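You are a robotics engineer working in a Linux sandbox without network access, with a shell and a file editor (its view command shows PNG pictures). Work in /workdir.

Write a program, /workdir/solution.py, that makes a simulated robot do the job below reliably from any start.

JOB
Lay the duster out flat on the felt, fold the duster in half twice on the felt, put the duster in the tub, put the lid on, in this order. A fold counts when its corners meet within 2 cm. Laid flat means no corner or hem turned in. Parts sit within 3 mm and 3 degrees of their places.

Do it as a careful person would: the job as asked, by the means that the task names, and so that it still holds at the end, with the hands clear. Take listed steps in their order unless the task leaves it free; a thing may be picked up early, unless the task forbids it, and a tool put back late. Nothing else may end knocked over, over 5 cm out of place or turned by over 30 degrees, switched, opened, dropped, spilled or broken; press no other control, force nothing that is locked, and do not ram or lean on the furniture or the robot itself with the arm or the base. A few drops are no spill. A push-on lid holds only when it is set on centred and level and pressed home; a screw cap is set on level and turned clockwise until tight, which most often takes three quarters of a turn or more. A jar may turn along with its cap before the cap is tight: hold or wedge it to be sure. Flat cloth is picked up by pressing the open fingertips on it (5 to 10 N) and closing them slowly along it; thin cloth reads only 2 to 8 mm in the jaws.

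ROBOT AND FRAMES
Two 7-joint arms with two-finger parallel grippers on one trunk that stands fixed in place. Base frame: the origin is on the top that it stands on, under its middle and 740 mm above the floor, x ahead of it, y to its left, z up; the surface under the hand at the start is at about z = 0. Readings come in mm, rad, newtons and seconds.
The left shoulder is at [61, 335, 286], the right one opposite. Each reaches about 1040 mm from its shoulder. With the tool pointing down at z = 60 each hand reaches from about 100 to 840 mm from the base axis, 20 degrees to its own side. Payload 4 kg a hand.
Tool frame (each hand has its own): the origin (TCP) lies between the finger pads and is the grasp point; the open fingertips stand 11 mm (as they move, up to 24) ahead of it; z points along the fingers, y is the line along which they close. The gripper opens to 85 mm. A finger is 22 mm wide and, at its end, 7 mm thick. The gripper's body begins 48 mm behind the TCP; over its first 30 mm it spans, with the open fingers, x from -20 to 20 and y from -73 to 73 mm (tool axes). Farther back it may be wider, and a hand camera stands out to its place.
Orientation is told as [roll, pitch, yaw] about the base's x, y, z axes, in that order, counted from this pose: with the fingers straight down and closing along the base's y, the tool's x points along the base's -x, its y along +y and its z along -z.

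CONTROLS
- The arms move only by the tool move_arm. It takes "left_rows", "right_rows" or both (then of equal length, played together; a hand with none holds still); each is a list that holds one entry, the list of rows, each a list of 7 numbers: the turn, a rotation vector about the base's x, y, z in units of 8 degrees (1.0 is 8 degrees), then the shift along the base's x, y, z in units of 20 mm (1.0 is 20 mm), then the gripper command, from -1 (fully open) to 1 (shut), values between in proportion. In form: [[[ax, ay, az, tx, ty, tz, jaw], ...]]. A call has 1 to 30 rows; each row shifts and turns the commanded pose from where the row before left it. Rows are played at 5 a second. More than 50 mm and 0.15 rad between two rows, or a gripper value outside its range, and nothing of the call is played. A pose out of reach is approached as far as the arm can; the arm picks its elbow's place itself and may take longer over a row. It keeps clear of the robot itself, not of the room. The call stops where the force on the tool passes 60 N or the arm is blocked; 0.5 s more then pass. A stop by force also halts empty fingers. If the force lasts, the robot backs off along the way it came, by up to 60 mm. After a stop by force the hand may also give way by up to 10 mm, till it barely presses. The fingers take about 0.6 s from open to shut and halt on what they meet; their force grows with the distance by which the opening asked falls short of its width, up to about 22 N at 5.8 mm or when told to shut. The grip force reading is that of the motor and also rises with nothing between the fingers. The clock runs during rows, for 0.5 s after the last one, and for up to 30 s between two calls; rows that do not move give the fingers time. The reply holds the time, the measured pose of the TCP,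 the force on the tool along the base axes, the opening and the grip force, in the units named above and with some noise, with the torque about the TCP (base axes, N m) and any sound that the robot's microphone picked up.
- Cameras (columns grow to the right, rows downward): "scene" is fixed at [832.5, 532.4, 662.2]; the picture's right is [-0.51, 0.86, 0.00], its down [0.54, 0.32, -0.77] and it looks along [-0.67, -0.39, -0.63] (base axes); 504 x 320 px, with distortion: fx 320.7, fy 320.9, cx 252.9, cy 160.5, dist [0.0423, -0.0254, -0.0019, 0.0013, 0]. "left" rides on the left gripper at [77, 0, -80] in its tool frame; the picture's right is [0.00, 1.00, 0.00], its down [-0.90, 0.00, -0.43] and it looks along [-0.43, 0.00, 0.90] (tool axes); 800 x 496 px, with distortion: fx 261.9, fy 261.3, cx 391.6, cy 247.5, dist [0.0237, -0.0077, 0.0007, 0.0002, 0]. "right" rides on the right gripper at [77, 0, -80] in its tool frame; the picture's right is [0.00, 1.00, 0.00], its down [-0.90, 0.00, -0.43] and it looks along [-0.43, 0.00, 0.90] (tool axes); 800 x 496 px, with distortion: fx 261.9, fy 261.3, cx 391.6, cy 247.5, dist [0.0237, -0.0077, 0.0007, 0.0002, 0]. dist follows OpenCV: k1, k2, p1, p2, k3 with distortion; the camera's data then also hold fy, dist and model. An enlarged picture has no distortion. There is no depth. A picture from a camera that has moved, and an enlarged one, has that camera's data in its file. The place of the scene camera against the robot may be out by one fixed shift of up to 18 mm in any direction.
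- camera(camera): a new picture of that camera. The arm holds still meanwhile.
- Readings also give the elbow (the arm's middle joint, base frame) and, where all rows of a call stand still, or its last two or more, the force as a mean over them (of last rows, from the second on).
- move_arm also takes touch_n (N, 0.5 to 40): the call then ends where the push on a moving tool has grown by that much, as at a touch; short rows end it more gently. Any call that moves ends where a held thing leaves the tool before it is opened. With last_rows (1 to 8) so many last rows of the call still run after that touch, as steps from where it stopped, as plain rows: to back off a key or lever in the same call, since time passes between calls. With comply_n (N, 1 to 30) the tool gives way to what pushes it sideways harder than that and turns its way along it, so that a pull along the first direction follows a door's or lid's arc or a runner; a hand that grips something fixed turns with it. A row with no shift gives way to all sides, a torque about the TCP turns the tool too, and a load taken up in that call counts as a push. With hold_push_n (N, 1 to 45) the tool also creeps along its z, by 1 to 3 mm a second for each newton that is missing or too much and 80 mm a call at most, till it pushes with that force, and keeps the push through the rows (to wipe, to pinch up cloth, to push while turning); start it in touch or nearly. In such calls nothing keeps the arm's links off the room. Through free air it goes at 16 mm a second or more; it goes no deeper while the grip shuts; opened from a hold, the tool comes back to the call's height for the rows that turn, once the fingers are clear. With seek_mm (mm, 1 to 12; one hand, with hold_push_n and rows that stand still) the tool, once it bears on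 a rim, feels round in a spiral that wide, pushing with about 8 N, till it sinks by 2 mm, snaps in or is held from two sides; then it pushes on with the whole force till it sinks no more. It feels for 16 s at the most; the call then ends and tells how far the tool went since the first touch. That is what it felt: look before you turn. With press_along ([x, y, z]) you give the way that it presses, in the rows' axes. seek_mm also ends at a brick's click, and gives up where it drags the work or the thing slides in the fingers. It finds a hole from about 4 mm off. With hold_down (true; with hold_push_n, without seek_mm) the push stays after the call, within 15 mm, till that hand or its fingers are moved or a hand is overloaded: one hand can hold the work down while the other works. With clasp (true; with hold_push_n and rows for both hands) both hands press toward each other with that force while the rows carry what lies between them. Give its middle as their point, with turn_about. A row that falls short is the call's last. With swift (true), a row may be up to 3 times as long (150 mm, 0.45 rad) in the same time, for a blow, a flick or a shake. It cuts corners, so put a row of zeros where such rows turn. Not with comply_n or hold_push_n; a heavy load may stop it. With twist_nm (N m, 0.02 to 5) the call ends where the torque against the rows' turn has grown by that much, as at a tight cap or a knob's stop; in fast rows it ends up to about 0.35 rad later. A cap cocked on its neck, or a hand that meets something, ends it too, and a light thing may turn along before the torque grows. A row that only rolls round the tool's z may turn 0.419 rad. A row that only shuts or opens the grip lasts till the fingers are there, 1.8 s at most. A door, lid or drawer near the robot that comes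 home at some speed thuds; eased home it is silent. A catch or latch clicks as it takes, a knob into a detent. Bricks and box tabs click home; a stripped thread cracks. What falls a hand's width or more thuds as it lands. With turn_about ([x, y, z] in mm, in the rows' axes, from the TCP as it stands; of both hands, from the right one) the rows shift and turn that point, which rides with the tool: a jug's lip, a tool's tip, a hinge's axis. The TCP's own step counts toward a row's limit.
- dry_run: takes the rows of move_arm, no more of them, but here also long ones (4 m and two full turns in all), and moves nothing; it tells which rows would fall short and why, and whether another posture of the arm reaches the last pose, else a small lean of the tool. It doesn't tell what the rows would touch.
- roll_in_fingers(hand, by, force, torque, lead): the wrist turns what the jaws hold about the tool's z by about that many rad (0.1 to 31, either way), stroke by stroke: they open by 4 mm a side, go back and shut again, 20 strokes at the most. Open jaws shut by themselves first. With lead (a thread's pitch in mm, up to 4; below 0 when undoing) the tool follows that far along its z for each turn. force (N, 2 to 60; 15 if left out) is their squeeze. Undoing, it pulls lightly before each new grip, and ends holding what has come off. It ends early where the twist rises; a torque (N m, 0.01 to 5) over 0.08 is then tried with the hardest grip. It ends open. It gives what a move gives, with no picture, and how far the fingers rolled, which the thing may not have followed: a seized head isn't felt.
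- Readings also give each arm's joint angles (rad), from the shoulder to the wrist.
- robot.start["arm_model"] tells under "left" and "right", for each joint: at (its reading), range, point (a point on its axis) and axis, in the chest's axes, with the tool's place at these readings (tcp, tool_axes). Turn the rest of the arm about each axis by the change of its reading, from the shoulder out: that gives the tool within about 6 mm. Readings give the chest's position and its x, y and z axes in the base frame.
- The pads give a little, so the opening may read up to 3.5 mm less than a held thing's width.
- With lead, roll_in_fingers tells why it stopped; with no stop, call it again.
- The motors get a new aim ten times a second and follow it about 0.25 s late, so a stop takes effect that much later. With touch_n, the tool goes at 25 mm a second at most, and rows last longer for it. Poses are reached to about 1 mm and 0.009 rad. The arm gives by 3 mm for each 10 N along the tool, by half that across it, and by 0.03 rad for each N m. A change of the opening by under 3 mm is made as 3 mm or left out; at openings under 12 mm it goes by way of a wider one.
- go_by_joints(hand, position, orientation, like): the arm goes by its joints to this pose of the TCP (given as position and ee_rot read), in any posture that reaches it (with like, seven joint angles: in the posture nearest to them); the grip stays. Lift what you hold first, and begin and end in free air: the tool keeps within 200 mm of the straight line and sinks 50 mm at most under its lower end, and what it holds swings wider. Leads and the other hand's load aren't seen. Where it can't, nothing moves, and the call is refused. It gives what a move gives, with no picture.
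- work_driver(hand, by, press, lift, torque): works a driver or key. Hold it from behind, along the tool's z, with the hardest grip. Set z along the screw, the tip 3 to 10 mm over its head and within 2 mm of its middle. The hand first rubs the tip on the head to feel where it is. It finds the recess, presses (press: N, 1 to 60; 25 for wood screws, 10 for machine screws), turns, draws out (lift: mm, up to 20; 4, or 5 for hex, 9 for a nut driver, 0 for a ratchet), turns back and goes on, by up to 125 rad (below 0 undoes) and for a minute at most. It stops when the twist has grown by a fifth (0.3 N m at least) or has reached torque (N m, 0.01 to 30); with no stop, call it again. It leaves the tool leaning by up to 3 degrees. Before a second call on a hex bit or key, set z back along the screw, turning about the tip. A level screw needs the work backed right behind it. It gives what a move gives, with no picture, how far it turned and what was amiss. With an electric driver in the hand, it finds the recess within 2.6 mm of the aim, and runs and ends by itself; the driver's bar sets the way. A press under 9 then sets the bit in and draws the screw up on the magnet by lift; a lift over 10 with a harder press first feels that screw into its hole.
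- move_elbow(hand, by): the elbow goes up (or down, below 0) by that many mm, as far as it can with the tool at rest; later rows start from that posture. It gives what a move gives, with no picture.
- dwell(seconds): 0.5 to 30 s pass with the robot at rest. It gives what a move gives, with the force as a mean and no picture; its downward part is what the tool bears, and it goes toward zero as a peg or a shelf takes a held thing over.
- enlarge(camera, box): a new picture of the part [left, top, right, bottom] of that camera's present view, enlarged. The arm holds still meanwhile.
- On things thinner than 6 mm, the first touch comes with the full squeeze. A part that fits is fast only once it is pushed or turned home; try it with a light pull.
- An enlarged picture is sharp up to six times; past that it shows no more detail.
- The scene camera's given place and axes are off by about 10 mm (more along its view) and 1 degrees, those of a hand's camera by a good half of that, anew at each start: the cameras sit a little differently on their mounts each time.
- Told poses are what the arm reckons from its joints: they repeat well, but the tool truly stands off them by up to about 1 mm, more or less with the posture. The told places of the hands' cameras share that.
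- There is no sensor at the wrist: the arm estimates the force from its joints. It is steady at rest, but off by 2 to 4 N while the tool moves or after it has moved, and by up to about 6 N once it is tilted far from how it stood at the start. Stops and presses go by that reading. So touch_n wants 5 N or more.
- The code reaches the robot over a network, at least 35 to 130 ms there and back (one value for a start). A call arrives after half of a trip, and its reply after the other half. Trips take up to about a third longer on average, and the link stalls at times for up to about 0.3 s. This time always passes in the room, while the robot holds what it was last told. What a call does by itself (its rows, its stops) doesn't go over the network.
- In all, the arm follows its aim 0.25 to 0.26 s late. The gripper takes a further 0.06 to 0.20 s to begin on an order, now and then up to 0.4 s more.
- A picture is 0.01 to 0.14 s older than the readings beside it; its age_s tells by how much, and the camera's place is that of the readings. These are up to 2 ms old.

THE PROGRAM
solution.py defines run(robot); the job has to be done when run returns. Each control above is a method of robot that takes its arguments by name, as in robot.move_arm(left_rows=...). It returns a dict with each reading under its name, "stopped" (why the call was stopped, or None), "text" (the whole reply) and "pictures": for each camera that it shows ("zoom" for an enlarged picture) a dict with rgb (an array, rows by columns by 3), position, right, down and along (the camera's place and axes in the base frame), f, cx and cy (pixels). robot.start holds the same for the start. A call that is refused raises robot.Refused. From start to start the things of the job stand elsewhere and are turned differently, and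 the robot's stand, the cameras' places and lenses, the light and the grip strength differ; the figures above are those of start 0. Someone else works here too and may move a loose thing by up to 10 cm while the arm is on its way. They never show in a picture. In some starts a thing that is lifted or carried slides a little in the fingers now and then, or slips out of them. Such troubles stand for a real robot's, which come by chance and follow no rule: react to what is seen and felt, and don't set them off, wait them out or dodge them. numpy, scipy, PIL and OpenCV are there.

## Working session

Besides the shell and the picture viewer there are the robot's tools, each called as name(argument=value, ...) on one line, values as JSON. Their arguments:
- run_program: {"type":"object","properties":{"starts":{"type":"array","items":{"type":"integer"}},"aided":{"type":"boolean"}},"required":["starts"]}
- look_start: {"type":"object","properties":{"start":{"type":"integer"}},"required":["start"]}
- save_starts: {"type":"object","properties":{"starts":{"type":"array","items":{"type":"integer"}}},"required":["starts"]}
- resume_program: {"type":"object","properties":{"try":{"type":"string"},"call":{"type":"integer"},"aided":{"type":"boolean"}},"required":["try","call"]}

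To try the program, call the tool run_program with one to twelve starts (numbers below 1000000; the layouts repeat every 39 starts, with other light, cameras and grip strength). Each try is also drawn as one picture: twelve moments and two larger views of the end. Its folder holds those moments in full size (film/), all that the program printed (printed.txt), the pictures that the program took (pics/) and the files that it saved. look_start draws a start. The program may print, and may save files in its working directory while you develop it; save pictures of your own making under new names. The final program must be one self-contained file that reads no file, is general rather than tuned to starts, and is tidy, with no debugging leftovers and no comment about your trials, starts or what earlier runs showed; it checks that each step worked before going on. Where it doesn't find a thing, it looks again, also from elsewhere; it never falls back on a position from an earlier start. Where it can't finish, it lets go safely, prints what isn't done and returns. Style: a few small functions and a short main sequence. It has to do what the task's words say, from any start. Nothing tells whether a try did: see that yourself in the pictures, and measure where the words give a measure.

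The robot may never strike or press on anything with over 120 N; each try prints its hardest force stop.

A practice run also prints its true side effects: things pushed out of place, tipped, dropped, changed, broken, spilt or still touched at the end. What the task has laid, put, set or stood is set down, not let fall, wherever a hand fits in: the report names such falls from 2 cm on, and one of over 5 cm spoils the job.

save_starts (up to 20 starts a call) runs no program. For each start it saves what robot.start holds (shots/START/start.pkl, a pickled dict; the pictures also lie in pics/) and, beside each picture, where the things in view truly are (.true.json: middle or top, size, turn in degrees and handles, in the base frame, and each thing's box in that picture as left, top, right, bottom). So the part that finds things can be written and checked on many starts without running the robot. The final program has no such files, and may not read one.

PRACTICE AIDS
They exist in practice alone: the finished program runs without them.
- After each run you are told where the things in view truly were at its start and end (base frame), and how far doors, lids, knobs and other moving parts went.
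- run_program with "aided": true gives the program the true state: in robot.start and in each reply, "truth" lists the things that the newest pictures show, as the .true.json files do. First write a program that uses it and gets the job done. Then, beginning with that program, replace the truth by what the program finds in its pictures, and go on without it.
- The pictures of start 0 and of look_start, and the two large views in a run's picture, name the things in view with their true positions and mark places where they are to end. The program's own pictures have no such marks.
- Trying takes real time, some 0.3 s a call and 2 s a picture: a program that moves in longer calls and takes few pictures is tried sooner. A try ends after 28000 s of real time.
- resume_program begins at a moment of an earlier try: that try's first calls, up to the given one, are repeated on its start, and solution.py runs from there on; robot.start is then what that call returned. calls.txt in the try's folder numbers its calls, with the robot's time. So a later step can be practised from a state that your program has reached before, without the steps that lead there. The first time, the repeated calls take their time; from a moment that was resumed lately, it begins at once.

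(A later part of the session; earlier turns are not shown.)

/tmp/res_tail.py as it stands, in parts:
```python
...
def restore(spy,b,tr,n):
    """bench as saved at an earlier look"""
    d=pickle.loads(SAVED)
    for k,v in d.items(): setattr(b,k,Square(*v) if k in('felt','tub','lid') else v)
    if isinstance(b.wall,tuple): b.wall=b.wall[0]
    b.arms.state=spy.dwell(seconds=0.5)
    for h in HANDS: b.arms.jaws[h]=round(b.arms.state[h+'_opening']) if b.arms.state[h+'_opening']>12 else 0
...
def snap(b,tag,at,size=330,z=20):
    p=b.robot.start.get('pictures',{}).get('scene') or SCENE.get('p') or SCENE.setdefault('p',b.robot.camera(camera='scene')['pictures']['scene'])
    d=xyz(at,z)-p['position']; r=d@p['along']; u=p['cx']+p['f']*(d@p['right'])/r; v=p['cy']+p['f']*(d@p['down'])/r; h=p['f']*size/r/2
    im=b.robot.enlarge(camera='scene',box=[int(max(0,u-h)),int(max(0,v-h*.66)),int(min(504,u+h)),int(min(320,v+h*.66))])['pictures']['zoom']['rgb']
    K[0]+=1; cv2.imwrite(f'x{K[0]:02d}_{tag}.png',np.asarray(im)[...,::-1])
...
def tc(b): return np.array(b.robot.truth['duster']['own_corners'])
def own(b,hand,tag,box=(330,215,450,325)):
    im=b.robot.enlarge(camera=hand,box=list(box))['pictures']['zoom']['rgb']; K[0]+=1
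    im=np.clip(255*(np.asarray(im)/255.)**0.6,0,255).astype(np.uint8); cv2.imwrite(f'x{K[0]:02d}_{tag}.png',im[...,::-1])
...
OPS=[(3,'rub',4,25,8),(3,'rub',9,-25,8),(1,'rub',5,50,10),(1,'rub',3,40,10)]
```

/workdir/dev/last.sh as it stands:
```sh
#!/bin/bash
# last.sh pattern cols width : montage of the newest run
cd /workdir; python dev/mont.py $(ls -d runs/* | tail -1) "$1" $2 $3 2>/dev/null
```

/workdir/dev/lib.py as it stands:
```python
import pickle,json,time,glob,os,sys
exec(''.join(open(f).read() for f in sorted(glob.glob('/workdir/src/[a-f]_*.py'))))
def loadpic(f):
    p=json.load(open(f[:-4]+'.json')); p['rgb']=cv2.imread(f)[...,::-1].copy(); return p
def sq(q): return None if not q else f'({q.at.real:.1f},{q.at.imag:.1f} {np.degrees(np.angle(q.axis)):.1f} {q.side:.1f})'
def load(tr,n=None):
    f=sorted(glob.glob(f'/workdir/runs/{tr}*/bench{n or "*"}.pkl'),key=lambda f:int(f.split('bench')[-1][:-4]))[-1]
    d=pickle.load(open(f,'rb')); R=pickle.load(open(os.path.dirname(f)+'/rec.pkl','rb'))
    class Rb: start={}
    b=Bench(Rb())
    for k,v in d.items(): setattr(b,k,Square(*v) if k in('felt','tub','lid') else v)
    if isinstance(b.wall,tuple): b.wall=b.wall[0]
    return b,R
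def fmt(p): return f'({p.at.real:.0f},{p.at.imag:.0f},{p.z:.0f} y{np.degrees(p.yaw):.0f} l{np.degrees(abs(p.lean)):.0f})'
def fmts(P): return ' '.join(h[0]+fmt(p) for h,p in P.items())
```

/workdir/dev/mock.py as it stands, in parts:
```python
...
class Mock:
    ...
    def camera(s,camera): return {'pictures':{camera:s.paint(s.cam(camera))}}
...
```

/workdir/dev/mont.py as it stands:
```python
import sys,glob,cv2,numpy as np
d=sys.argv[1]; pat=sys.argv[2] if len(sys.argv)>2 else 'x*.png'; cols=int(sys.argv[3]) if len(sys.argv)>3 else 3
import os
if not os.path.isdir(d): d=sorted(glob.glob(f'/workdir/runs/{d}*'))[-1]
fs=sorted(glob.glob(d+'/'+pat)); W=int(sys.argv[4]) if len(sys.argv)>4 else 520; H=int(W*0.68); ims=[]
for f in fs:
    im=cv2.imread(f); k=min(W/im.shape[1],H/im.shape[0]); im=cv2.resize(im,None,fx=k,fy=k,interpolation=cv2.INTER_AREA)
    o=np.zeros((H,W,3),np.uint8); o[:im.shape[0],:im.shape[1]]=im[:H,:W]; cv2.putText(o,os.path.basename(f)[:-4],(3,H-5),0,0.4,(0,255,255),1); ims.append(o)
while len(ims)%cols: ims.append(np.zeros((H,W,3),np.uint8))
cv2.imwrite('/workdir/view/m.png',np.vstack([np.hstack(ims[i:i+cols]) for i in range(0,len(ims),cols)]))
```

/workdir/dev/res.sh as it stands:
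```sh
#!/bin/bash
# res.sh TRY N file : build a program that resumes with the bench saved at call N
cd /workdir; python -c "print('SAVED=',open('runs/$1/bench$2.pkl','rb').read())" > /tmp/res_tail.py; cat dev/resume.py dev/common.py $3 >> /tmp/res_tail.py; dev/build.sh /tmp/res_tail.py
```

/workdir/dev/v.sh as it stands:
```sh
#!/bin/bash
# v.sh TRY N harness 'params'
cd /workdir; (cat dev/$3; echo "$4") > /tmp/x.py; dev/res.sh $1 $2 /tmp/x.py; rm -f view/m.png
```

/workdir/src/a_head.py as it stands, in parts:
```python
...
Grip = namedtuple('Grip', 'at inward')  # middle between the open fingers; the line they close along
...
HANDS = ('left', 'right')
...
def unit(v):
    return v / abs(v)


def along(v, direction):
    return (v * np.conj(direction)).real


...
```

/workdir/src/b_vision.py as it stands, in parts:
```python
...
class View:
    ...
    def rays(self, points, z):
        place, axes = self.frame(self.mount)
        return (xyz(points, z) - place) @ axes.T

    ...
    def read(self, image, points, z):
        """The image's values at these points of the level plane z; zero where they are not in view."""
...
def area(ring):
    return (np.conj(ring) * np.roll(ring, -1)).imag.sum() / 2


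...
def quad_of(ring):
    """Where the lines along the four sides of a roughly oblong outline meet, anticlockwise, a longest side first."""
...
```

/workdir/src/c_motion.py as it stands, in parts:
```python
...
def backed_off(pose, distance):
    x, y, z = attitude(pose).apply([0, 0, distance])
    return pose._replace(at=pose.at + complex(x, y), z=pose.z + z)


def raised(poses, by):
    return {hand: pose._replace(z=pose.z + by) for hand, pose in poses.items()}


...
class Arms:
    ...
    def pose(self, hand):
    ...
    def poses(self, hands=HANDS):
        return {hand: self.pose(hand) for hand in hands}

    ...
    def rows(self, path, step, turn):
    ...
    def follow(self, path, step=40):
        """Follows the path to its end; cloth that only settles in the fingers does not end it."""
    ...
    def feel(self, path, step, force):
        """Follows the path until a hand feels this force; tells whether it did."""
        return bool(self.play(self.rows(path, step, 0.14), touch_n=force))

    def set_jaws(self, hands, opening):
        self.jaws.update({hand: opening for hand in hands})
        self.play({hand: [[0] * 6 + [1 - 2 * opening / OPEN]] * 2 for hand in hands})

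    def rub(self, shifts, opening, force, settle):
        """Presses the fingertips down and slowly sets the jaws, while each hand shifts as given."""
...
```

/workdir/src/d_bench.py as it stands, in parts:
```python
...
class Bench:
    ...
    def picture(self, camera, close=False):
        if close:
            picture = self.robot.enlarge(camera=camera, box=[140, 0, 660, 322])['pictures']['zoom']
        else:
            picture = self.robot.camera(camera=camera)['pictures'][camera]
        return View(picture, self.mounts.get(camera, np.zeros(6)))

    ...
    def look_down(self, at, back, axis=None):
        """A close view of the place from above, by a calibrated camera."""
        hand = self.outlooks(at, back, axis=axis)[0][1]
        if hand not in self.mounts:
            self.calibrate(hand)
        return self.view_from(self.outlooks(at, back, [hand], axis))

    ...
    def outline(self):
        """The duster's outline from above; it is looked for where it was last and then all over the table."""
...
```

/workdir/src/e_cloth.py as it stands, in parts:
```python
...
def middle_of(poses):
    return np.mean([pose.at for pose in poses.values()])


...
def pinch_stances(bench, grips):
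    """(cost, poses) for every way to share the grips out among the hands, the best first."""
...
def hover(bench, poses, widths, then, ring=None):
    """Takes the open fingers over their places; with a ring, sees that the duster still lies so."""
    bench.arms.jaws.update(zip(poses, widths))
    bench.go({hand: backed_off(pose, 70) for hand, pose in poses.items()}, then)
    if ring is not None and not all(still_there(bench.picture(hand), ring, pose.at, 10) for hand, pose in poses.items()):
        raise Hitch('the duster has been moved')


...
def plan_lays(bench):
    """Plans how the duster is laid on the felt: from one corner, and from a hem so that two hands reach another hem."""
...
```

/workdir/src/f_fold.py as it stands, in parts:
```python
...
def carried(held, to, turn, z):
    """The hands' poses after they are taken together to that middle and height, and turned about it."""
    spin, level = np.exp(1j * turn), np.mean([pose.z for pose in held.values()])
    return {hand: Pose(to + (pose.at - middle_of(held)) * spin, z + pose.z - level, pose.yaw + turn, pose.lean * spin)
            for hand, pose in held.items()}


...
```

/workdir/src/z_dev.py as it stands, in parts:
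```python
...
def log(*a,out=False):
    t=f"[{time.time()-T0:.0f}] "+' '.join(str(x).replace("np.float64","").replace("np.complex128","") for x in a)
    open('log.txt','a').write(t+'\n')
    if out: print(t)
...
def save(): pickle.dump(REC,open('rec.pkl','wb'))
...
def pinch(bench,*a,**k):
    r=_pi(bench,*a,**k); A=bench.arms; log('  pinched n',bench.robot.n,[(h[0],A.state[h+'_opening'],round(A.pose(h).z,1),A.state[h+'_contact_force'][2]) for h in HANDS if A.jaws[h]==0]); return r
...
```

View /workdir/view/m.png

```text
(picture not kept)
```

```bash
cd /workdir; cat > dev/y2.py <<'E'
def test(spy,b):
    restore(spy,b,0,0); A=b.arms; ring=b.outline(); q=quad_of(ring); Z=tc(b)@[1,1j,0]; m=ring.mean(); U=[unit(m-q[np.argmin(abs(q-z))]) for z in Z]
    def look(t,k):
        ring=b.outline(); C=tc(b); Z=C@[1,1j,0]; u=U[k]; near=ring[abs(along(ring-Z[k],1j*u))<5]; e=near[np.argmin(along(near,u))]
        log(t,k,f'flap {along(Z[k]-e,u):.0f} z{C[k,2]:.0f} diag {abs(Z[k]-Z[(k+2)%4]):.0f} open',b.robot.truth['duster']['lies_open'],out=True); REC[-1]['tag']=t; save(); return e,u
    last=None
    for k,op,d,by,F in OPS:
        if k!=last: e,u=look('before',k)
        last=k; c,P=pinch_stances(b,[Grip(e+u*d,u)])[0]; (h,p),=P.items()
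        if op=='rub':
            hover(b,P,[0],()); A.follow([{h:backed_off(p,20)}],20); A.feel([P],5,6); A.rub({h:u*by},0,F,4)
        if op=='open':
            hover(b,P,[by],()); pinch(b,P,F); A.follow([raised(A.poses([h]),25)],10); A.set_jaws([h],30)
        A.follow([raised(A.poses([h]),70)],25); e,u=look(f'{op}{d},{by},{F}',k)
E
dev/v.sh 080_start3 121 y2.py "OPS=[(3,'rub',4,25,8),(3,'rub',9,-25,8),(1,'rub',5,50,10),(1,'rub',3,40,10)]"
```

```text
(no output)
```

resume_program(try="080_start3", call=121, aided=true)

```text
start 3: the program ran to its end; ended at 309 s after 64 calls; force stops 0; side effects: none; picture: runs/082_start3/film.png
truly, at the start (base frame, mm): duster middle [198.0, 102.0, 16.0], its own corners [[288.0, 113.0, 1.0], [261.0, 27.0, 4.0], [107.0, 148.0, 1.0], [240.0, 172.0, 1.0]], 26% lying open; felt top [474.0, 276.0, 0.0], turned 45.0 degrees; duster tub top [730.0, 424.0, 4.0], turned 50.0 degrees; tub middle [730.0, 424.0, 25.0], turned 50.0 degrees; tub lid middle [480.0, 622.0, 17.0], turned -123.0 degrees
truly, at the end (base frame, mm): duster middle [440.0, 287.0, 2.0], its own corners [[430.0, 489.0, 1.0], [556.0, 299.0, 5.0], [460.0, 79.0, 1.0], [257.0, 272.0, 1.0]], 90% lying open; felt top [474.0, 276.0, 0.0], turned 45.0 degrees; duster tub top [730.0, 424.0, 4.0], turned 50.0 degrees; tub middle [730.0, 424.0, 25.0], turned 50.0 degrees; tub lid middle [480.0, 622.0, 17.0], turned -123.0 degrees
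[6] before 3 flap 8 z1 diag 343 open 0.95
[27] rub4,25,8 3 flap 7 z1 diag 335 open 0.95
[41] rub9,-25,8 3 flap 7 z1 diag 351 open 0.96
[44] before 1 flap 19 z1 diag 351 open 0.96
[68] rub5,50,10 1 flap 23 z7 diag 324 open 0.93
[89] rub3,40,10 1 flap 19 z5 diag 300 open 0.9
[89] end t 309.1 calls 64 [(0.94), (0.94), (0.94), (0.95), (0.95), (0.92), (0.89)]
```

```bash
cd /workdir; r=$(ls runs | tail -1 | cut -d_ -f1); W=440 C=4 H=200 python dev/rec.py $r 3
```

```text
(no output)
```

View /workdir/view/m.png

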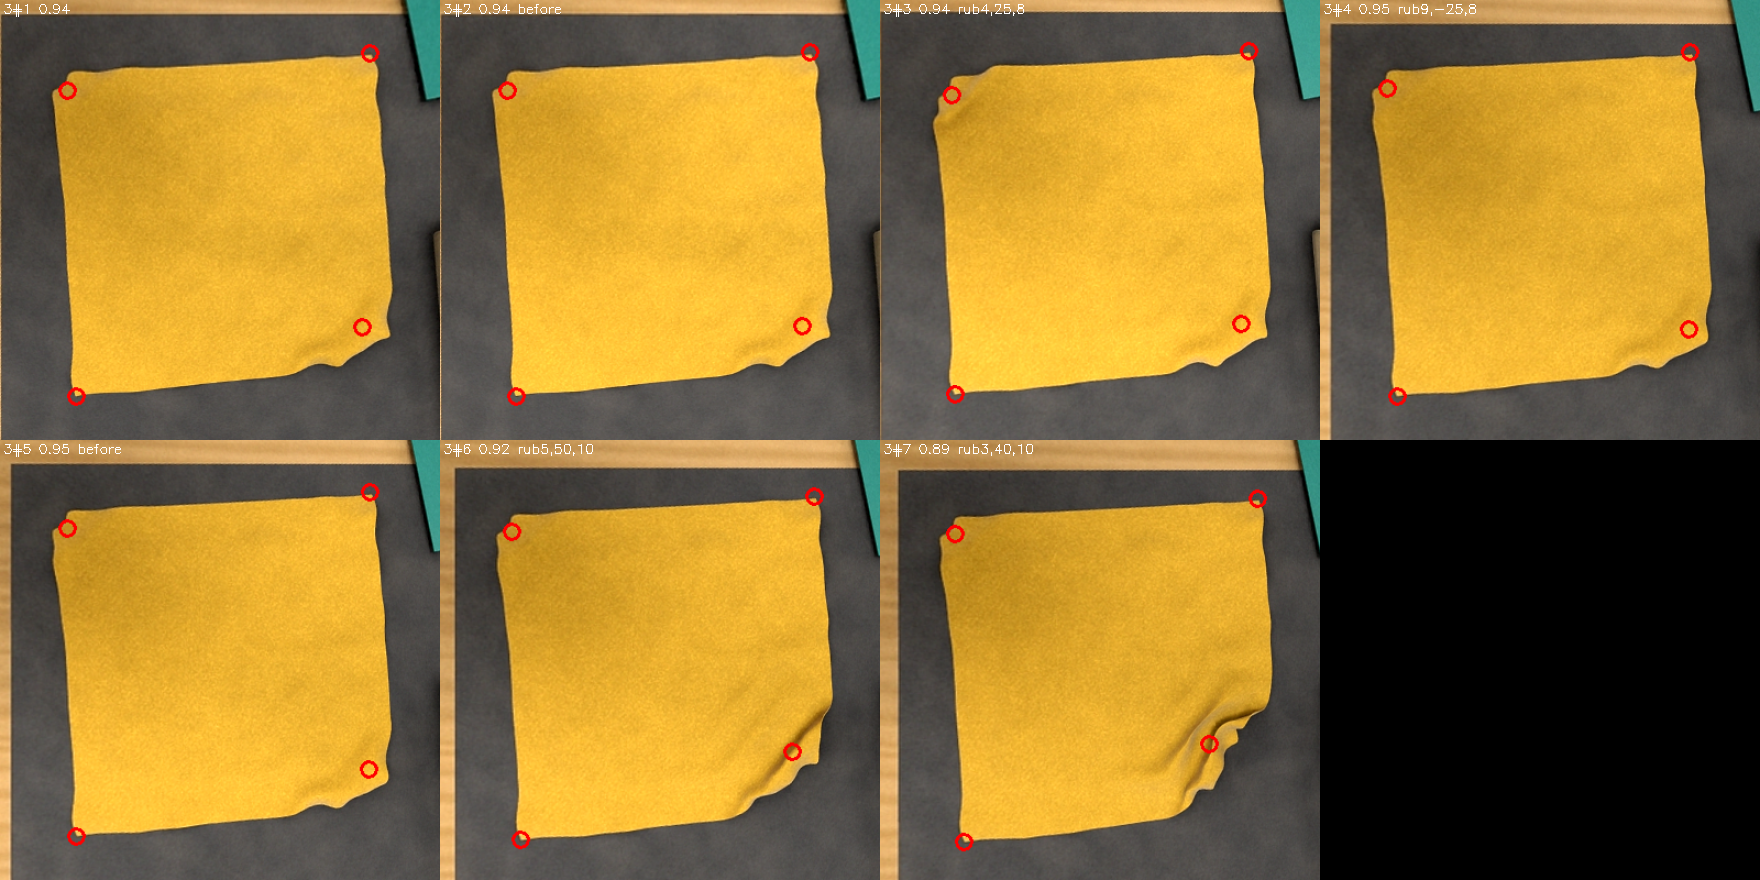

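```bash
cd /workdir; cat > dev/tk.py <<'E'
exec(open('/workdir/dev/lib.py').read())
for f in sorted(sum([glob.glob(f'/workdir/runs/{r}*/rec.pkl') for r in sys.argv[1].split(',')],[])):
    R=pickle.load(open(f,'rb')); rows=['']*4; top=''
    if not any(area(r['ring'])>0.8*297**2 for r in R): continue
    for r in R:
        if not r['truth'].get('own_corners'): continue
        C=np.array(r['truth']['own_corners']); Z=C@[1,1j,0]; a=area(r['ring'])/297**2; top+=f'{a*100:4.0f} '
        q=quad_of(r['ring']) if a>0.8 else None
        for k in range(4):
            g=min([abs(x-Z[k]) for x in r.get('grips',[])],default=999)
            t=f'{min(abs(q-Z[k])):.0f}' if q is not None else '.'
            if q is not None and C[k,2]>7: t='^'+t
            rows[k]+=f'{t:>4}'+('*' if g<45 else ' ')
    print(f.split('/')[3]); print('  '+top)
    for k in range(4): print(k,rows[k])
E
python dev/tk.py 023,024,025,080
```

```text
023_start3
    24   36   35   84   94   94   94   49 
0    .*   .    .   11*   1*   6*   6*   . 
1    .    .    .   11*  14*   7*   7*   . 
2    .    .*   .*  48   33   27  ^21    . 
3    .    .    .*  33    6    8    8    . 
023_start5
    25   24   24   25   40   86   86   86 
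0    .*   .    .    .    .    2*   3*   3 
1    .    .    .    .*   .    8    8    8 
2    .    .    .    .    .*  64   61   61 
3    .    .    .    .    .    5*   5*   6 
023_start9
    26   23   27   30   47   83   82   55 
0    .*   .    .*   .    .    5    2*   . 
1    .    .*   .    .    .*   7*   9*   . 
2    .    .    .    .    .*  54*  54    . 
3    .    .    .    .*   .    4    4    . 
024_start0
    26   26   26   35   28   37   54   78   93   95 
0    .*   .    .*   .*   .    .    .    .    7*   4 
1    .    .    .    .*   .*   .    .    .*   9*   4 
2    .    .*   .    .    .    .    .    .*   2    3 
3    .    .    .    .*   .    .*   .*   .    9    6 
024_start2
    26   52   86   94   95   97   48   73   92   92 
0    .    .    3*   6    5*   3    .    .    7*  34 
1    .    .*  23    6*  18   16*   .*   .   54*  64 
2    .    .*  44    7*   3    1*   .    .*  33   34 
3    .*   .   11* ^13    7*   4    .    .*  43   44 
024_start3
    24   37   80   92   95   62   77   55   86   92 
0    .*   .   10*   4    2*   .    .*   .    9*  14 
1    .    .*   9    5*   2    .    .*   .*   6    1 
2    .    .* ^21    9*  42    .*   .    .*  20    4 
3    .    .    7*   4    5*   .*   .    .    4*   4 
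024_start5
    25   37   37   76   63   52   39   47   90   90 
0    .*   .*   .*   .    .    .    .    .*  13   16 
1    .    .    .    .*   .*   .*   .    .   45*  44 
2    .    .    .    .*   .    .    .    .*   3*   4 
3    .    .    .*   .    .    .    .    .*  14   14 
024_start9
    25   26   26   36   73   89   94   95   94   55 
0    .    .*   .*   .*   .   25*  13    9*   5    . 
1    .    .    .    .    .   47*  12    8*   9    . 
2    .*   .    .    .    .*  23   ^7*  11   11*   . 
3    .    .    .    .    .*   3    2*   1    1*   . 
025_start0
    26   42   42   93   43   66   39   40   40   39 
0    .*   .    .* ^23    .    .*   .*   .*   .*   .*
1    .    .    .*  21    .    .    .    .    .    . 
2    .    .*   .    5    .    .    .    .    .    . 
3    .    .    .    2*   .*   .    .    .    .    . 
025_start10
    24   34   43   43   43   52   33   70   87   88 
0    .    .    .*   .*   .    .*   .    .*  10    9*
1    .    .*   .    .    .    .    .    .  ^36  ^34 
2    .    .    .    .    .*   .    .    .   10*  12 
3    .*   .    .*   .*   .    .    .    .*   5*   6*
025_start11
    23   31   47   94   49   31 
0    .*   .    .*  10    .    . 
1    .    .*   .    5    .    . 
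2    .    .    .    1    .    . 
3    .    .    .*   6    .    . 
025_start2
    26   50   58   95   97   50   32 
0    .    .    .*  10    6    .    . 
1    .    .*   .   12*   9    .    . 
2    .    .*   .    3*   2    .    . 
3    .*   .    .*  10    4    .    . 
025_start3
    24   47   59   76   87   92   94   94   96   96 
0    .*   .*   .    .*  27   31*   7    7*   4    3*
1    .    .    .*   .   59*  48   43*  41   38*  53 
2    .    .    .*   .   14*   5    6*   4    3*   3 
3    .    .*   .    .*  68   48*  45   45*  42   44*
025_start9
    26   27   22   41   49   80   84   85   85   81 
0    .    .*   .    .    .    .*  13   ^5*   2    2*
1    .    .    .*   .    .    .*   9    5*   4    7*
2    .*   .    .    .    .*   .   15*  36   38* ^27 
3    .    .    .    .*   .*   .   24*  64   60*  61 
080_start0
    26   33   36   39   86   30   30   38   28   33   38    5    5    5    5    5    5    5    5    5    5    5 
0    .*   .*   .*   .*  ^7*   .*   .    .*   .    .*   .    .    .    .    .    .    .    .    .    .    .    . 
1    .    .    .    .*  61    .    .    .    .    .    .    .    .    .    .    .    .    .    .    .    .    . 
2    .    .    .    .   11    .    .*   .    .    .    .*   .    .    .    .    .    .    .    .    .    .    . 
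3    .    .    .    .*  19    .    .    .    .    .    .    .    .    .    .    .    .    .    .    .    .    . 
080_start10
    24   31   50   94   95   95   95   98   49   45   45   25   23   23   68   84   95   97 
0    .    .    .*   5    8    7    7    6    .    .    .    .    .    .*   .   10*   3    4 
1    .    .    .*   9    6    7    6    7    .    .    .    .    .    .*   .   39   27*  14 
2    .    .    .    5    5    5    4    6    .    .    .    .    .    .*   .   71    7* ^11 
3    .*   .*   .    4    4    3    2   11    .    .    .    .    .    .*   .*  23*   7    9 
080_start3
    24   36   66   92   92   94   96   96   32   36   60   82   92   91   91   92   92   58   74   92   34   25   28 
0    .*   .*   .    4    4*   5    7*   8    .    .    .    2*   3*  16   14   14*  26    .    .*   6    .    .    . 
1    .    .    .*  55*  54   42*  43   41*   .    .    .*  45  ^32  ^33* ^34* ^52  ^41*   .    .* ^38    .    .    . 
2    .    .    .*  16*   3    3*   1    2*   .*   .    .*  50    4    4*  21*   8    9*   .    .    6*   .*   .    . 
3    .    .*   .   24   25*  21   19*  21    .    .*   .   52*  43   41   29   25*  24    .*   .   66    .    .    . 
080_start5
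    25   24   31   40   43   41   42   77   93   91   86   82   93   89   38   42   54   40   40   38   35   42   43 
0    .    .    .    .*   .    .    .*   .*   3   18*  22   18*  20    7*   .    .    .*   .    .*   .*   .    .*   .*
1    .    .    .    .    .    .    .    .*  11   12*   5    4*   5    7*   .    .    .    .    .    .    .    .    . 
2    .*   .    .*   .    .*   .    .    .   ^8*   1   27*  39    5*   1    .*   .*   .    .*   .    .    .*   .    . 
3    .    .    .    .    .    .    .*   .   29*  25  ^16*  56   25*  23    .    .    .    .    .    .    .    .    . 
080_start6
    23   24   33   27   33   42   35   43   43   93   95   96   93   95   93   96   35   44   42   27   37   49 
0    .    .    .    .    .*   .    .    .    .*  26    4*   2   19*  29   10*   1*   .    .*   .*   .    .    . 
1    .    .    .    .    .    .    .    .    .  ^15* ^27  ^18* ^27  ^20* ^17  ^16    .    .    .    .    .*   .*
2    .*   .    .    .    .*   .*   .    .    .    6*   1    1*  49    7*   6    7    .*   .    .    .    .    . 
3    .    .    .    .    .*   .*   .    .*   .*  10    8*   6    7*   8    8*   8    .    .    .    .    .    . 
```

```bash
cd /workdir; cat > dev/y3.py <<'E'
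def close(b,k,t,way=None,lean=0):
    at=tc(b)[k]@[1,1j,0]; v=b.look_down(at,60); b.robot.camera(camera='scene'); at=tc(b)[k]@[1,1j,0]
    h=min(HANDS,key=lambda h:abs(b.arms.pose(h).at-at)); v=b.picture(h); r=v.rays(np.array([at]),2)[0]; p=v.picture; u,w=p['cx']+p['f']*r[0]/r[2],p['cy']+p['f']*r[1]/r[2]; s=p['f']*55/r[2]
    own(b,h,f'{t}{k}',[int(max(0,u-s)),int(max(0,w-s*.75)),int(min(800,u+s)),int(min(496,w+s*.75))])
def test(spy,b):
    restore(spy,b,0,0); A=b.arms; ring=b.outline(); plan_lays(b); Z=tc(b)@[1,1j,0]; m=ring.mean(); O=22-28j
    q=quad_of(ring); a,c=[q[np.argmin(abs(q-Z[k]))] for k in (0,3)]; e=unit(c-a); ahead=1j*e*np.sign(along(a-m,1j*e))
    grips=[Grip(a+e*60-ahead*18,e),Grip(c-e*60-ahead*18,-e)]
    cost,P=pinch_stances(b,grips)[0]; hover(b,P,[40,40],()); pinch(b,P,6); H=A.poses(); mid=middle_of(H)
    A.follow([carried(H,mid,0,100),carried(H,m,0,300),carried(H,m+ahead*130,0,340)],25); b.robot.camera(camera='scene'); log(tc(b).tolist(),out=True)
    for k in (1,3): C=tc(b)[k]; snap(b,f'hang{k}',C[0]+1j*C[1]+O,170,C[2])
    A.follow([carried(H,m-ahead*s,0,z) for s,z in ((-170,270),(-90,235),(0,135),(100,30),(130,12))],25); A.set_jaws(HANDS,30); A.follow([raised(A.poses(),80)])
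    ring=b.outline(); log(tc(b).tolist(),spy.n,out=True)
    for k in (1,3): close(b,k,'flipped')
E
dev/v.sh 080_start3 121 y3.py ""
```

```text
(no output)
```

resume_program(try="080_start3", call=121, aided=true)

```text
start 3: the program ran to its end; ended at 250 s after 11 calls; force stops 0; side effects: none; picture: runs/083_start3/film.png
truly, at the start (base frame, mm): duster middle [198.0, 102.0, 16.0], its own corners [[288.0, 113.0, 1.0], [261.0, 27.0, 4.0], [107.0, 148.0, 1.0], [240.0, 172.0, 1.0]], 26% lying open; felt top [474.0, 276.0, 0.0], turned 45.0 degrees; duster tub top [730.0, 424.0, 4.0], turned 50.0 degrees; tub middle [730.0, 424.0, 25.0], turned 50.0 degrees; tub lid middle [480.0, 622.0, 17.0], turned -123.0 degrees
truly, at the end (base frame, mm): duster middle [454.0, 286.0, 2.0], its own corners [[442.0, 489.0, 1.0], [611.0, 306.0, 6.0], [471.0, 78.0, 1.0], [259.0, 266.0, 1.0]], 97% lying open; felt top [474.0, 276.0, 0.0], turned 45.0 degrees; duster tub top [730.0, 424.0, 4.0], turned 50.0 degrees; tub middle [730.0, 424.0, 25.0], turned 50.0 degrees; tub lid middle [480.0, 622.0, 17.0], turned -123.0 degrees
[37] EXC Hitch('the pinch took nothing') [('test', 1512), ('pinch', 1408), ('pinch', 776)]
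[37] end t 249.6 calls 11 [(0.94)]
```

```bash
cd /workdir; dev/last.sh 'x*.png' 2 800
```

```text
(no output)
```

View /workdir/view/m.png

```text
The path /workdir/view/m.png does not exist. Please provide a valid path.
```

```bash
cd /workdir; cat runs/083_start3/log.txt | cut -c1-250; sed -i 's/hover(b,P,\[40,40\],()); pinch(b,P,6)/log(fmts(P),cost); hover(b,P,[46,46],()); pinch(b,P,7)/; s/Grip(a+e\*60-ahead\*18,e),Grip(c-e\*60-ahead\*18,-e)/Grip(a+e*55-ahead*22,e),Grip(c-e*55-ahead*22,-e)/' dev/y3.py; dev/v.sh 080_start3 121 y3.py ""
```

```text
[1] 1 LONG dwell 219.4
[4] #1 n4 t221 area 0.943 open 0.95 [(84, 5), (134, -4), (88, 5), (125, 0), (116, 3)]
[21] 6 LONG move_arm 15.7
[37] hitch: the pinch took nothing ['run', 'test', 'pinch', 'pinch'] 11
[37] EXC Hitch('the pinch took nothing') [('test', 1512), ('pinch', 1408), ('pinch', 776)]
[37] end t 249.6 calls 11 [(0.94)]
```

resume_program(try="080_start3", call=121, aided=true)

```text
start 3: the program ran to its end; ended at 255 s after 11 calls; force stops 0; side effects: none; picture: runs/084_start3/film.png
truly, at the start (base frame, mm): duster middle [198.0, 102.0, 16.0], its own corners [[288.0, 113.0, 1.0], [261.0, 27.0, 4.0], [107.0, 148.0, 1.0], [240.0, 172.0, 1.0]], 26% lying open; felt top [474.0, 276.0, 0.0], turned 45.0 degrees; duster tub top [730.0, 424.0, 4.0], turned 50.0 degrees; tub middle [730.0, 424.0, 25.0], turned 50.0 degrees; tub lid middle [480.0, 622.0, 17.0], turned -123.0 degrees
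truly, at the end (base frame, mm): duster middle [454.0, 288.0, 2.0], its own corners [[433.0, 490.0, 1.0], [609.0, 307.0, 4.0], [473.0, 81.0, 1.0], [272.0, 272.0, 1.0]], 95% lying open; felt top [474.0, 276.0, 0.0], turned 45.0 degrees; duster tub top [730.0, 424.0, 4.0], turned 50.0 degrees; tub middle [730.0, 424.0, 25.0], turned 50.0 degrees; tub lid middle [480.0, 622.0, 17.0], turned -123.0 degrees
[43] EXC Hitch('the pinch took nothing') [('test', 1512), ('pinch', 1408), ('pinch', 776)]
[43] end t 255.2 calls 11 [(0.94)]
```

```bash
cd /workdir; cat $(ls -d runs/* | tail -1)/log.txt | cut -c1-250; dev/last.sh 'x*.png' 2 800; ls view/m.png
```

```text
[1] 1 LONG dwell 219.4
[4] #1 n4 t221 area 0.943 open 0.95 [(83, 5), (134, -4), (88, 5), (123, 1), (111, 4)]
[12] l(426,434,0 y-42 l0) r(303,298,0 y-222 l0) 0.0
[19] 6 LONG move_arm 14.9
[43] hitch: the pinch took nothing ['run', 'test', 'pinch', 'pinch'] 11
[43] EXC Hitch('the pinch took nothing') [('test', 1512), ('pinch', 1408), ('pinch', 776)]
[43] end t 255.2 calls 11 [(0.94)]ls: cannot access 'view/m.png': No such file or directory
```

```bash
cd /workdir; sed -i 's/grips=\[Grip(a+e\*55-ahead\*22,e),Grip(c-e\*55-ahead\*22,-e)\]/grips=[Grip(a+e*45-ahead*30,-ahead),Grip(c-e*45-ahead*30,-ahead)]/' dev/y3.py; dev/v.sh 080_start3 121 y3.py ""
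```

```text
(no output)
```

resume_program(try="080_start3", call=121, aided=true)

```text
start 3: the program ran to its end; ended at 250 s after 10 calls; force stops 0; side effects: duster is still touched; picture: runs/085_start3/film.png
truly, at the start (base frame, mm): duster middle [198.0, 102.0, 16.0], its own corners [[288.0, 113.0, 1.0], [261.0, 27.0, 4.0], [107.0, 148.0, 1.0], [240.0, 172.0, 1.0]], 26% lying open; felt top [474.0, 276.0, 0.0], turned 45.0 degrees; duster tub top [730.0, 424.0, 4.0], turned 50.0 degrees; tub middle [730.0, 424.0, 25.0], turned 50.0 degrees; tub lid middle [480.0, 622.0, 17.0], turned -123.0 degrees
truly, at the end (base frame, mm): duster middle [405.0, 332.0, 213.0], its own corners [[498.0, 431.0, 318.0], [484.0, 429.0, 106.0], [303.0, 243.0, 60.0], [312.0, 221.0, 302.0]], 12% lying open; felt top [474.0, 276.0, 0.0], turned 45.0 degrees; duster tub top [730.0, 424.0, 4.0], turned 50.0 degrees; tub middle [730.0, 424.0, 25.0], turned 50.0 degrees; tub lid middle [480.0, 622.0, 17.0], turned -123.0 degrees
[40] EXC Hitch('the left hand did not get there: None') [('test', 1513), ('follow', 420)]
[40] end t 250.5 calls 10 [(0.94)]
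```

```bash
cd /workdir; cat $(ls -d runs/* | tail -1)/log.txt | cut -c1-250; dev/last.sh 'x*.png' 2 800; ls view/m.png
```

```text
[1] 1 LONG dwell 219.4
[3] #1 n4 t221 area 0.943 open 0.95 [(84, 5), (135, -4), (87, 5), (117, 2), (109, 4)]
[12] l(439,436,0 y-132 l0) r(302,285,0 y-132 l0) 0.0
[32]   pinched n 9 [('l', 2.0, (1.4), 7.0), ('r', 2.0, (0.8), 6.8)]
[40] hitch: the left hand did not get there: None ['<module>', 'run', 'test', 'follow'] 10 t: 250.5 | left_position: [471.6, 401.9, 341.3] | left_ee_rot: [0.001, 0.0, -2.313] | left_contact_force: [-0.5, -0.2, -0.5] | left_ft_torque: [0.0, 0.08, 0.05
[40] EXC Hitch('the left hand did not get there: None') [('test', 1513), ('follow', 420)]
[40] end t 250.5 calls 10 [(0.94)]ls: cannot access 'view/m.png': No such file or directory
```

```bash
cd /workdir; python - <<'E'
s=open('dev/y3.py').read()
s=s.replace("carried(H,m+ahead*130,0,340)],25)","carried(H,m+ahead*70,0,320)],25)").replace("((-170,270),(-90,235),(0,135),(100,30),(130,12))","((-70,265),(-10,235),(70,135),(160,30),(175,12))")
open('dev/y3.py','w').write(s)
E
dev/v.sh 080_start3 121 y3.py ""
```

```text
(no output)
```

resume_program(try="080_start3", call=121, aided=true)

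```text
start 3: the program ran to its end; ended at 272 s after 35 calls; force stops 0; side effects: none; picture: runs/086_start3/film.png
truly, at the start (base frame, mm): duster middle [198.0, 102.0, 16.0], its own corners [[288.0, 113.0, 1.0], [261.0, 27.0, 4.0], [107.0, 148.0, 1.0], [240.0, 172.0, 1.0]], 26% lying open; felt top [474.0, 276.0, 0.0], turned 45.0 degrees; duster tub top [730.0, 424.0, 4.0], turned 50.0 degrees; tub middle [730.0, 424.0, 25.0], turned 50.0 degrees; tub lid middle [480.0, 622.0, 17.0], turned -123.0 degrees
truly, at the end (base frame, mm): duster middle [532.0, 218.0, 4.0], its own corners [[679.0, 269.0, 6.0], [547.0, 365.0, 21.0], [332.0, 211.0, 7.0], [492.0, 61.0, 5.0]], 76% lying open; felt top [474.0, 276.0, 0.0], turned 45.0 degrees; duster tub top [730.0, 424.0, 4.0], turned 50.0 degrees; tub middle [730.0, 424.0, 25.0], turned 50.0 degrees; tub lid middle [480.0, 622.0, 17.0], turned -123.0 degrees
[48] [[488.0, 440.0, 309.0], [460.0, 446.0, 112.0], [304.0, 244.0, 61.0], [307.0, 226.0, 301.0]]
[69] [[679.0, 269.0, 6.0], [547.0, 365.0, 21.0], [332.0, 211.0, 7.0], [492.0, 61.0, 5.0]] 23
[80] end t 272.0 calls 35 [(0.94), (0.76)]
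```

```bash
cd /workdir; cat $(ls -d runs/* | tail -1)/log.txt | cut -c1-250; dev/last.sh 'x*.png' 2 800; ls view/m.png
```

```text
[1] 1 LONG dwell 219.4
[3] #1 n4 t221 area 0.943 open 0.95 [(83, 5), (135, -4), (87, 5), (117, 2), (115, 3)]
[12] l(439,436,0 y-132 l0) r(302,285,0 y-132 l0) 0.0
[38]   pinched n 9 [('l', 2.0, (1.3), 7.6), ('r', 2.8, (0.9), 7.1)]
[48] [[488.0, 440.0, 309.0], [460.0, 446.0, 112.0], [304.0, 244.0, 61.0], [307.0, 226.0, 301.0]]
[69] #2 n23 t265 area 0.756 open 0.76 [(92, 0), (109, -1), (129, 0), (83, 3)]
[69] [[679.0, 269.0, 6.0], [547.0, 365.0, 21.0], [332.0, 211.0, 7.0], [492.0, 61.0, 5.0]] 23
[80] end t 272.0 calls 35 [(0.94), (0.76)]
view/m.png
```

View /workdir/view/m.png

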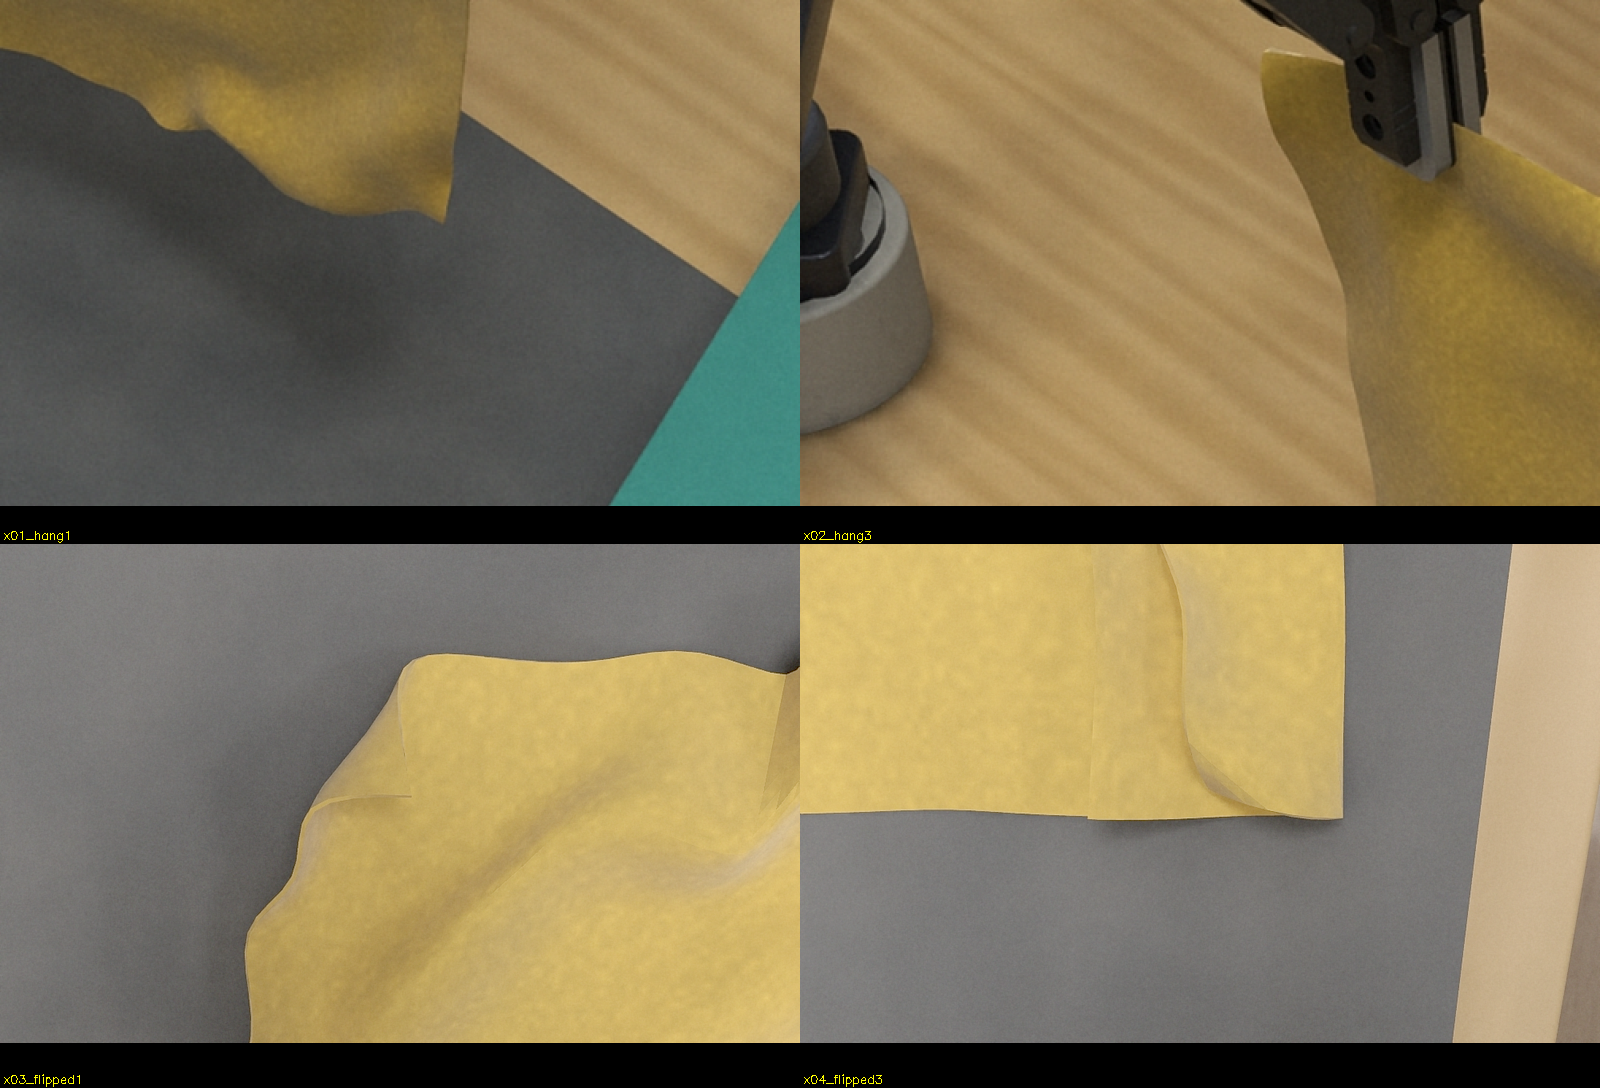

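```bash
cd /workdir; cat > dev/y4.py <<'E'
def close(b,k,t,h=None):
    if not h: b.robot.camera(camera='scene'); b.look_down(tc(b)[k]@[1,1j,0],70); h=min(HANDS,key=lambda h:abs(b.arms.pose(h).at-tc(b)[k]@[1,1j,0]))
    v=b.picture(h); at=tc(b)[k]@[1,1j,0]; r=v.rays(np.array([at]),2)[0]; p=v.picture; u,w=p['cx']+p['f']*r[0]/r[2],p['cy']+p['f']*r[1]/r[2]; s=p['f']*60/r[2]
    own(b,h,f'{t}_{k}',[int(max(0,u-s)),int(max(0,w-s*.75)),int(min(800,u+s)),int(min(496,w+s*.75))])
    C=tc(b); log(t,k,'z',C[k,2],'sides',[round(np.linalg.norm(C[k]-C[(k+j)%4])) for j in (1,3,2)],out=True)
def test(spy,b):
    restore(spy,b,0,0); A=b.arms; ring=b.outline(); last=None
    for k,op,d,by,F,ang in OPS:
        Z=tc(b)@[1,1j,0]; u=unit(Z[(k+2)%4]-Z[k])*np.exp(1j*ang); tip=Z[k]
        c,P=pinch_stances(b,[Grip(tip+u*d,u)])[0]; (h,p),=P.items()
        def down(W): hover(b,P,[W],()); A.follow([{h:backed_off(p,25)}],20); A.feel([P],5,6)
        if op=='press': down(0); A.rub({h:u*by},0,F,4)
        if op=='hump': down(by); A.rub({h:0},ang*0+PR.get('to',10),F,4); A.follow([raised(A.poses([h]),15)],10); close(b,k,'held',h); A.set_jaws([h],25)
        if op=='doze': down(by); A.rub({h:u*(by-PR.get('to',10))/2},PR.get('to',10),F,4); close(b,k,'held',h); A.rub({h:-u*(by-PR.get('to',10))/2},by,F,2)
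        if op=='spread': down(20); A.rub({h:-u*(by-20)/2},by,F,4)
        A.follow([raised(A.poses([h]),70)],25); A.follow([{h:A.pose(h)._replace(at=tip+30*np.exp(1j*A.pose(h).yaw))}]); close(b,k,f'{op}{d},{by}',h)
PR={}
E
dev/v.sh 086_start3 23 y4.py "OPS=[(1,'press',0,0,6,0),(1,'spread',12,60,6,0),(1,'hump',3,40,6,0),(1,'hump',3,40,6,1.57)]"
```

```text
(no output)
```

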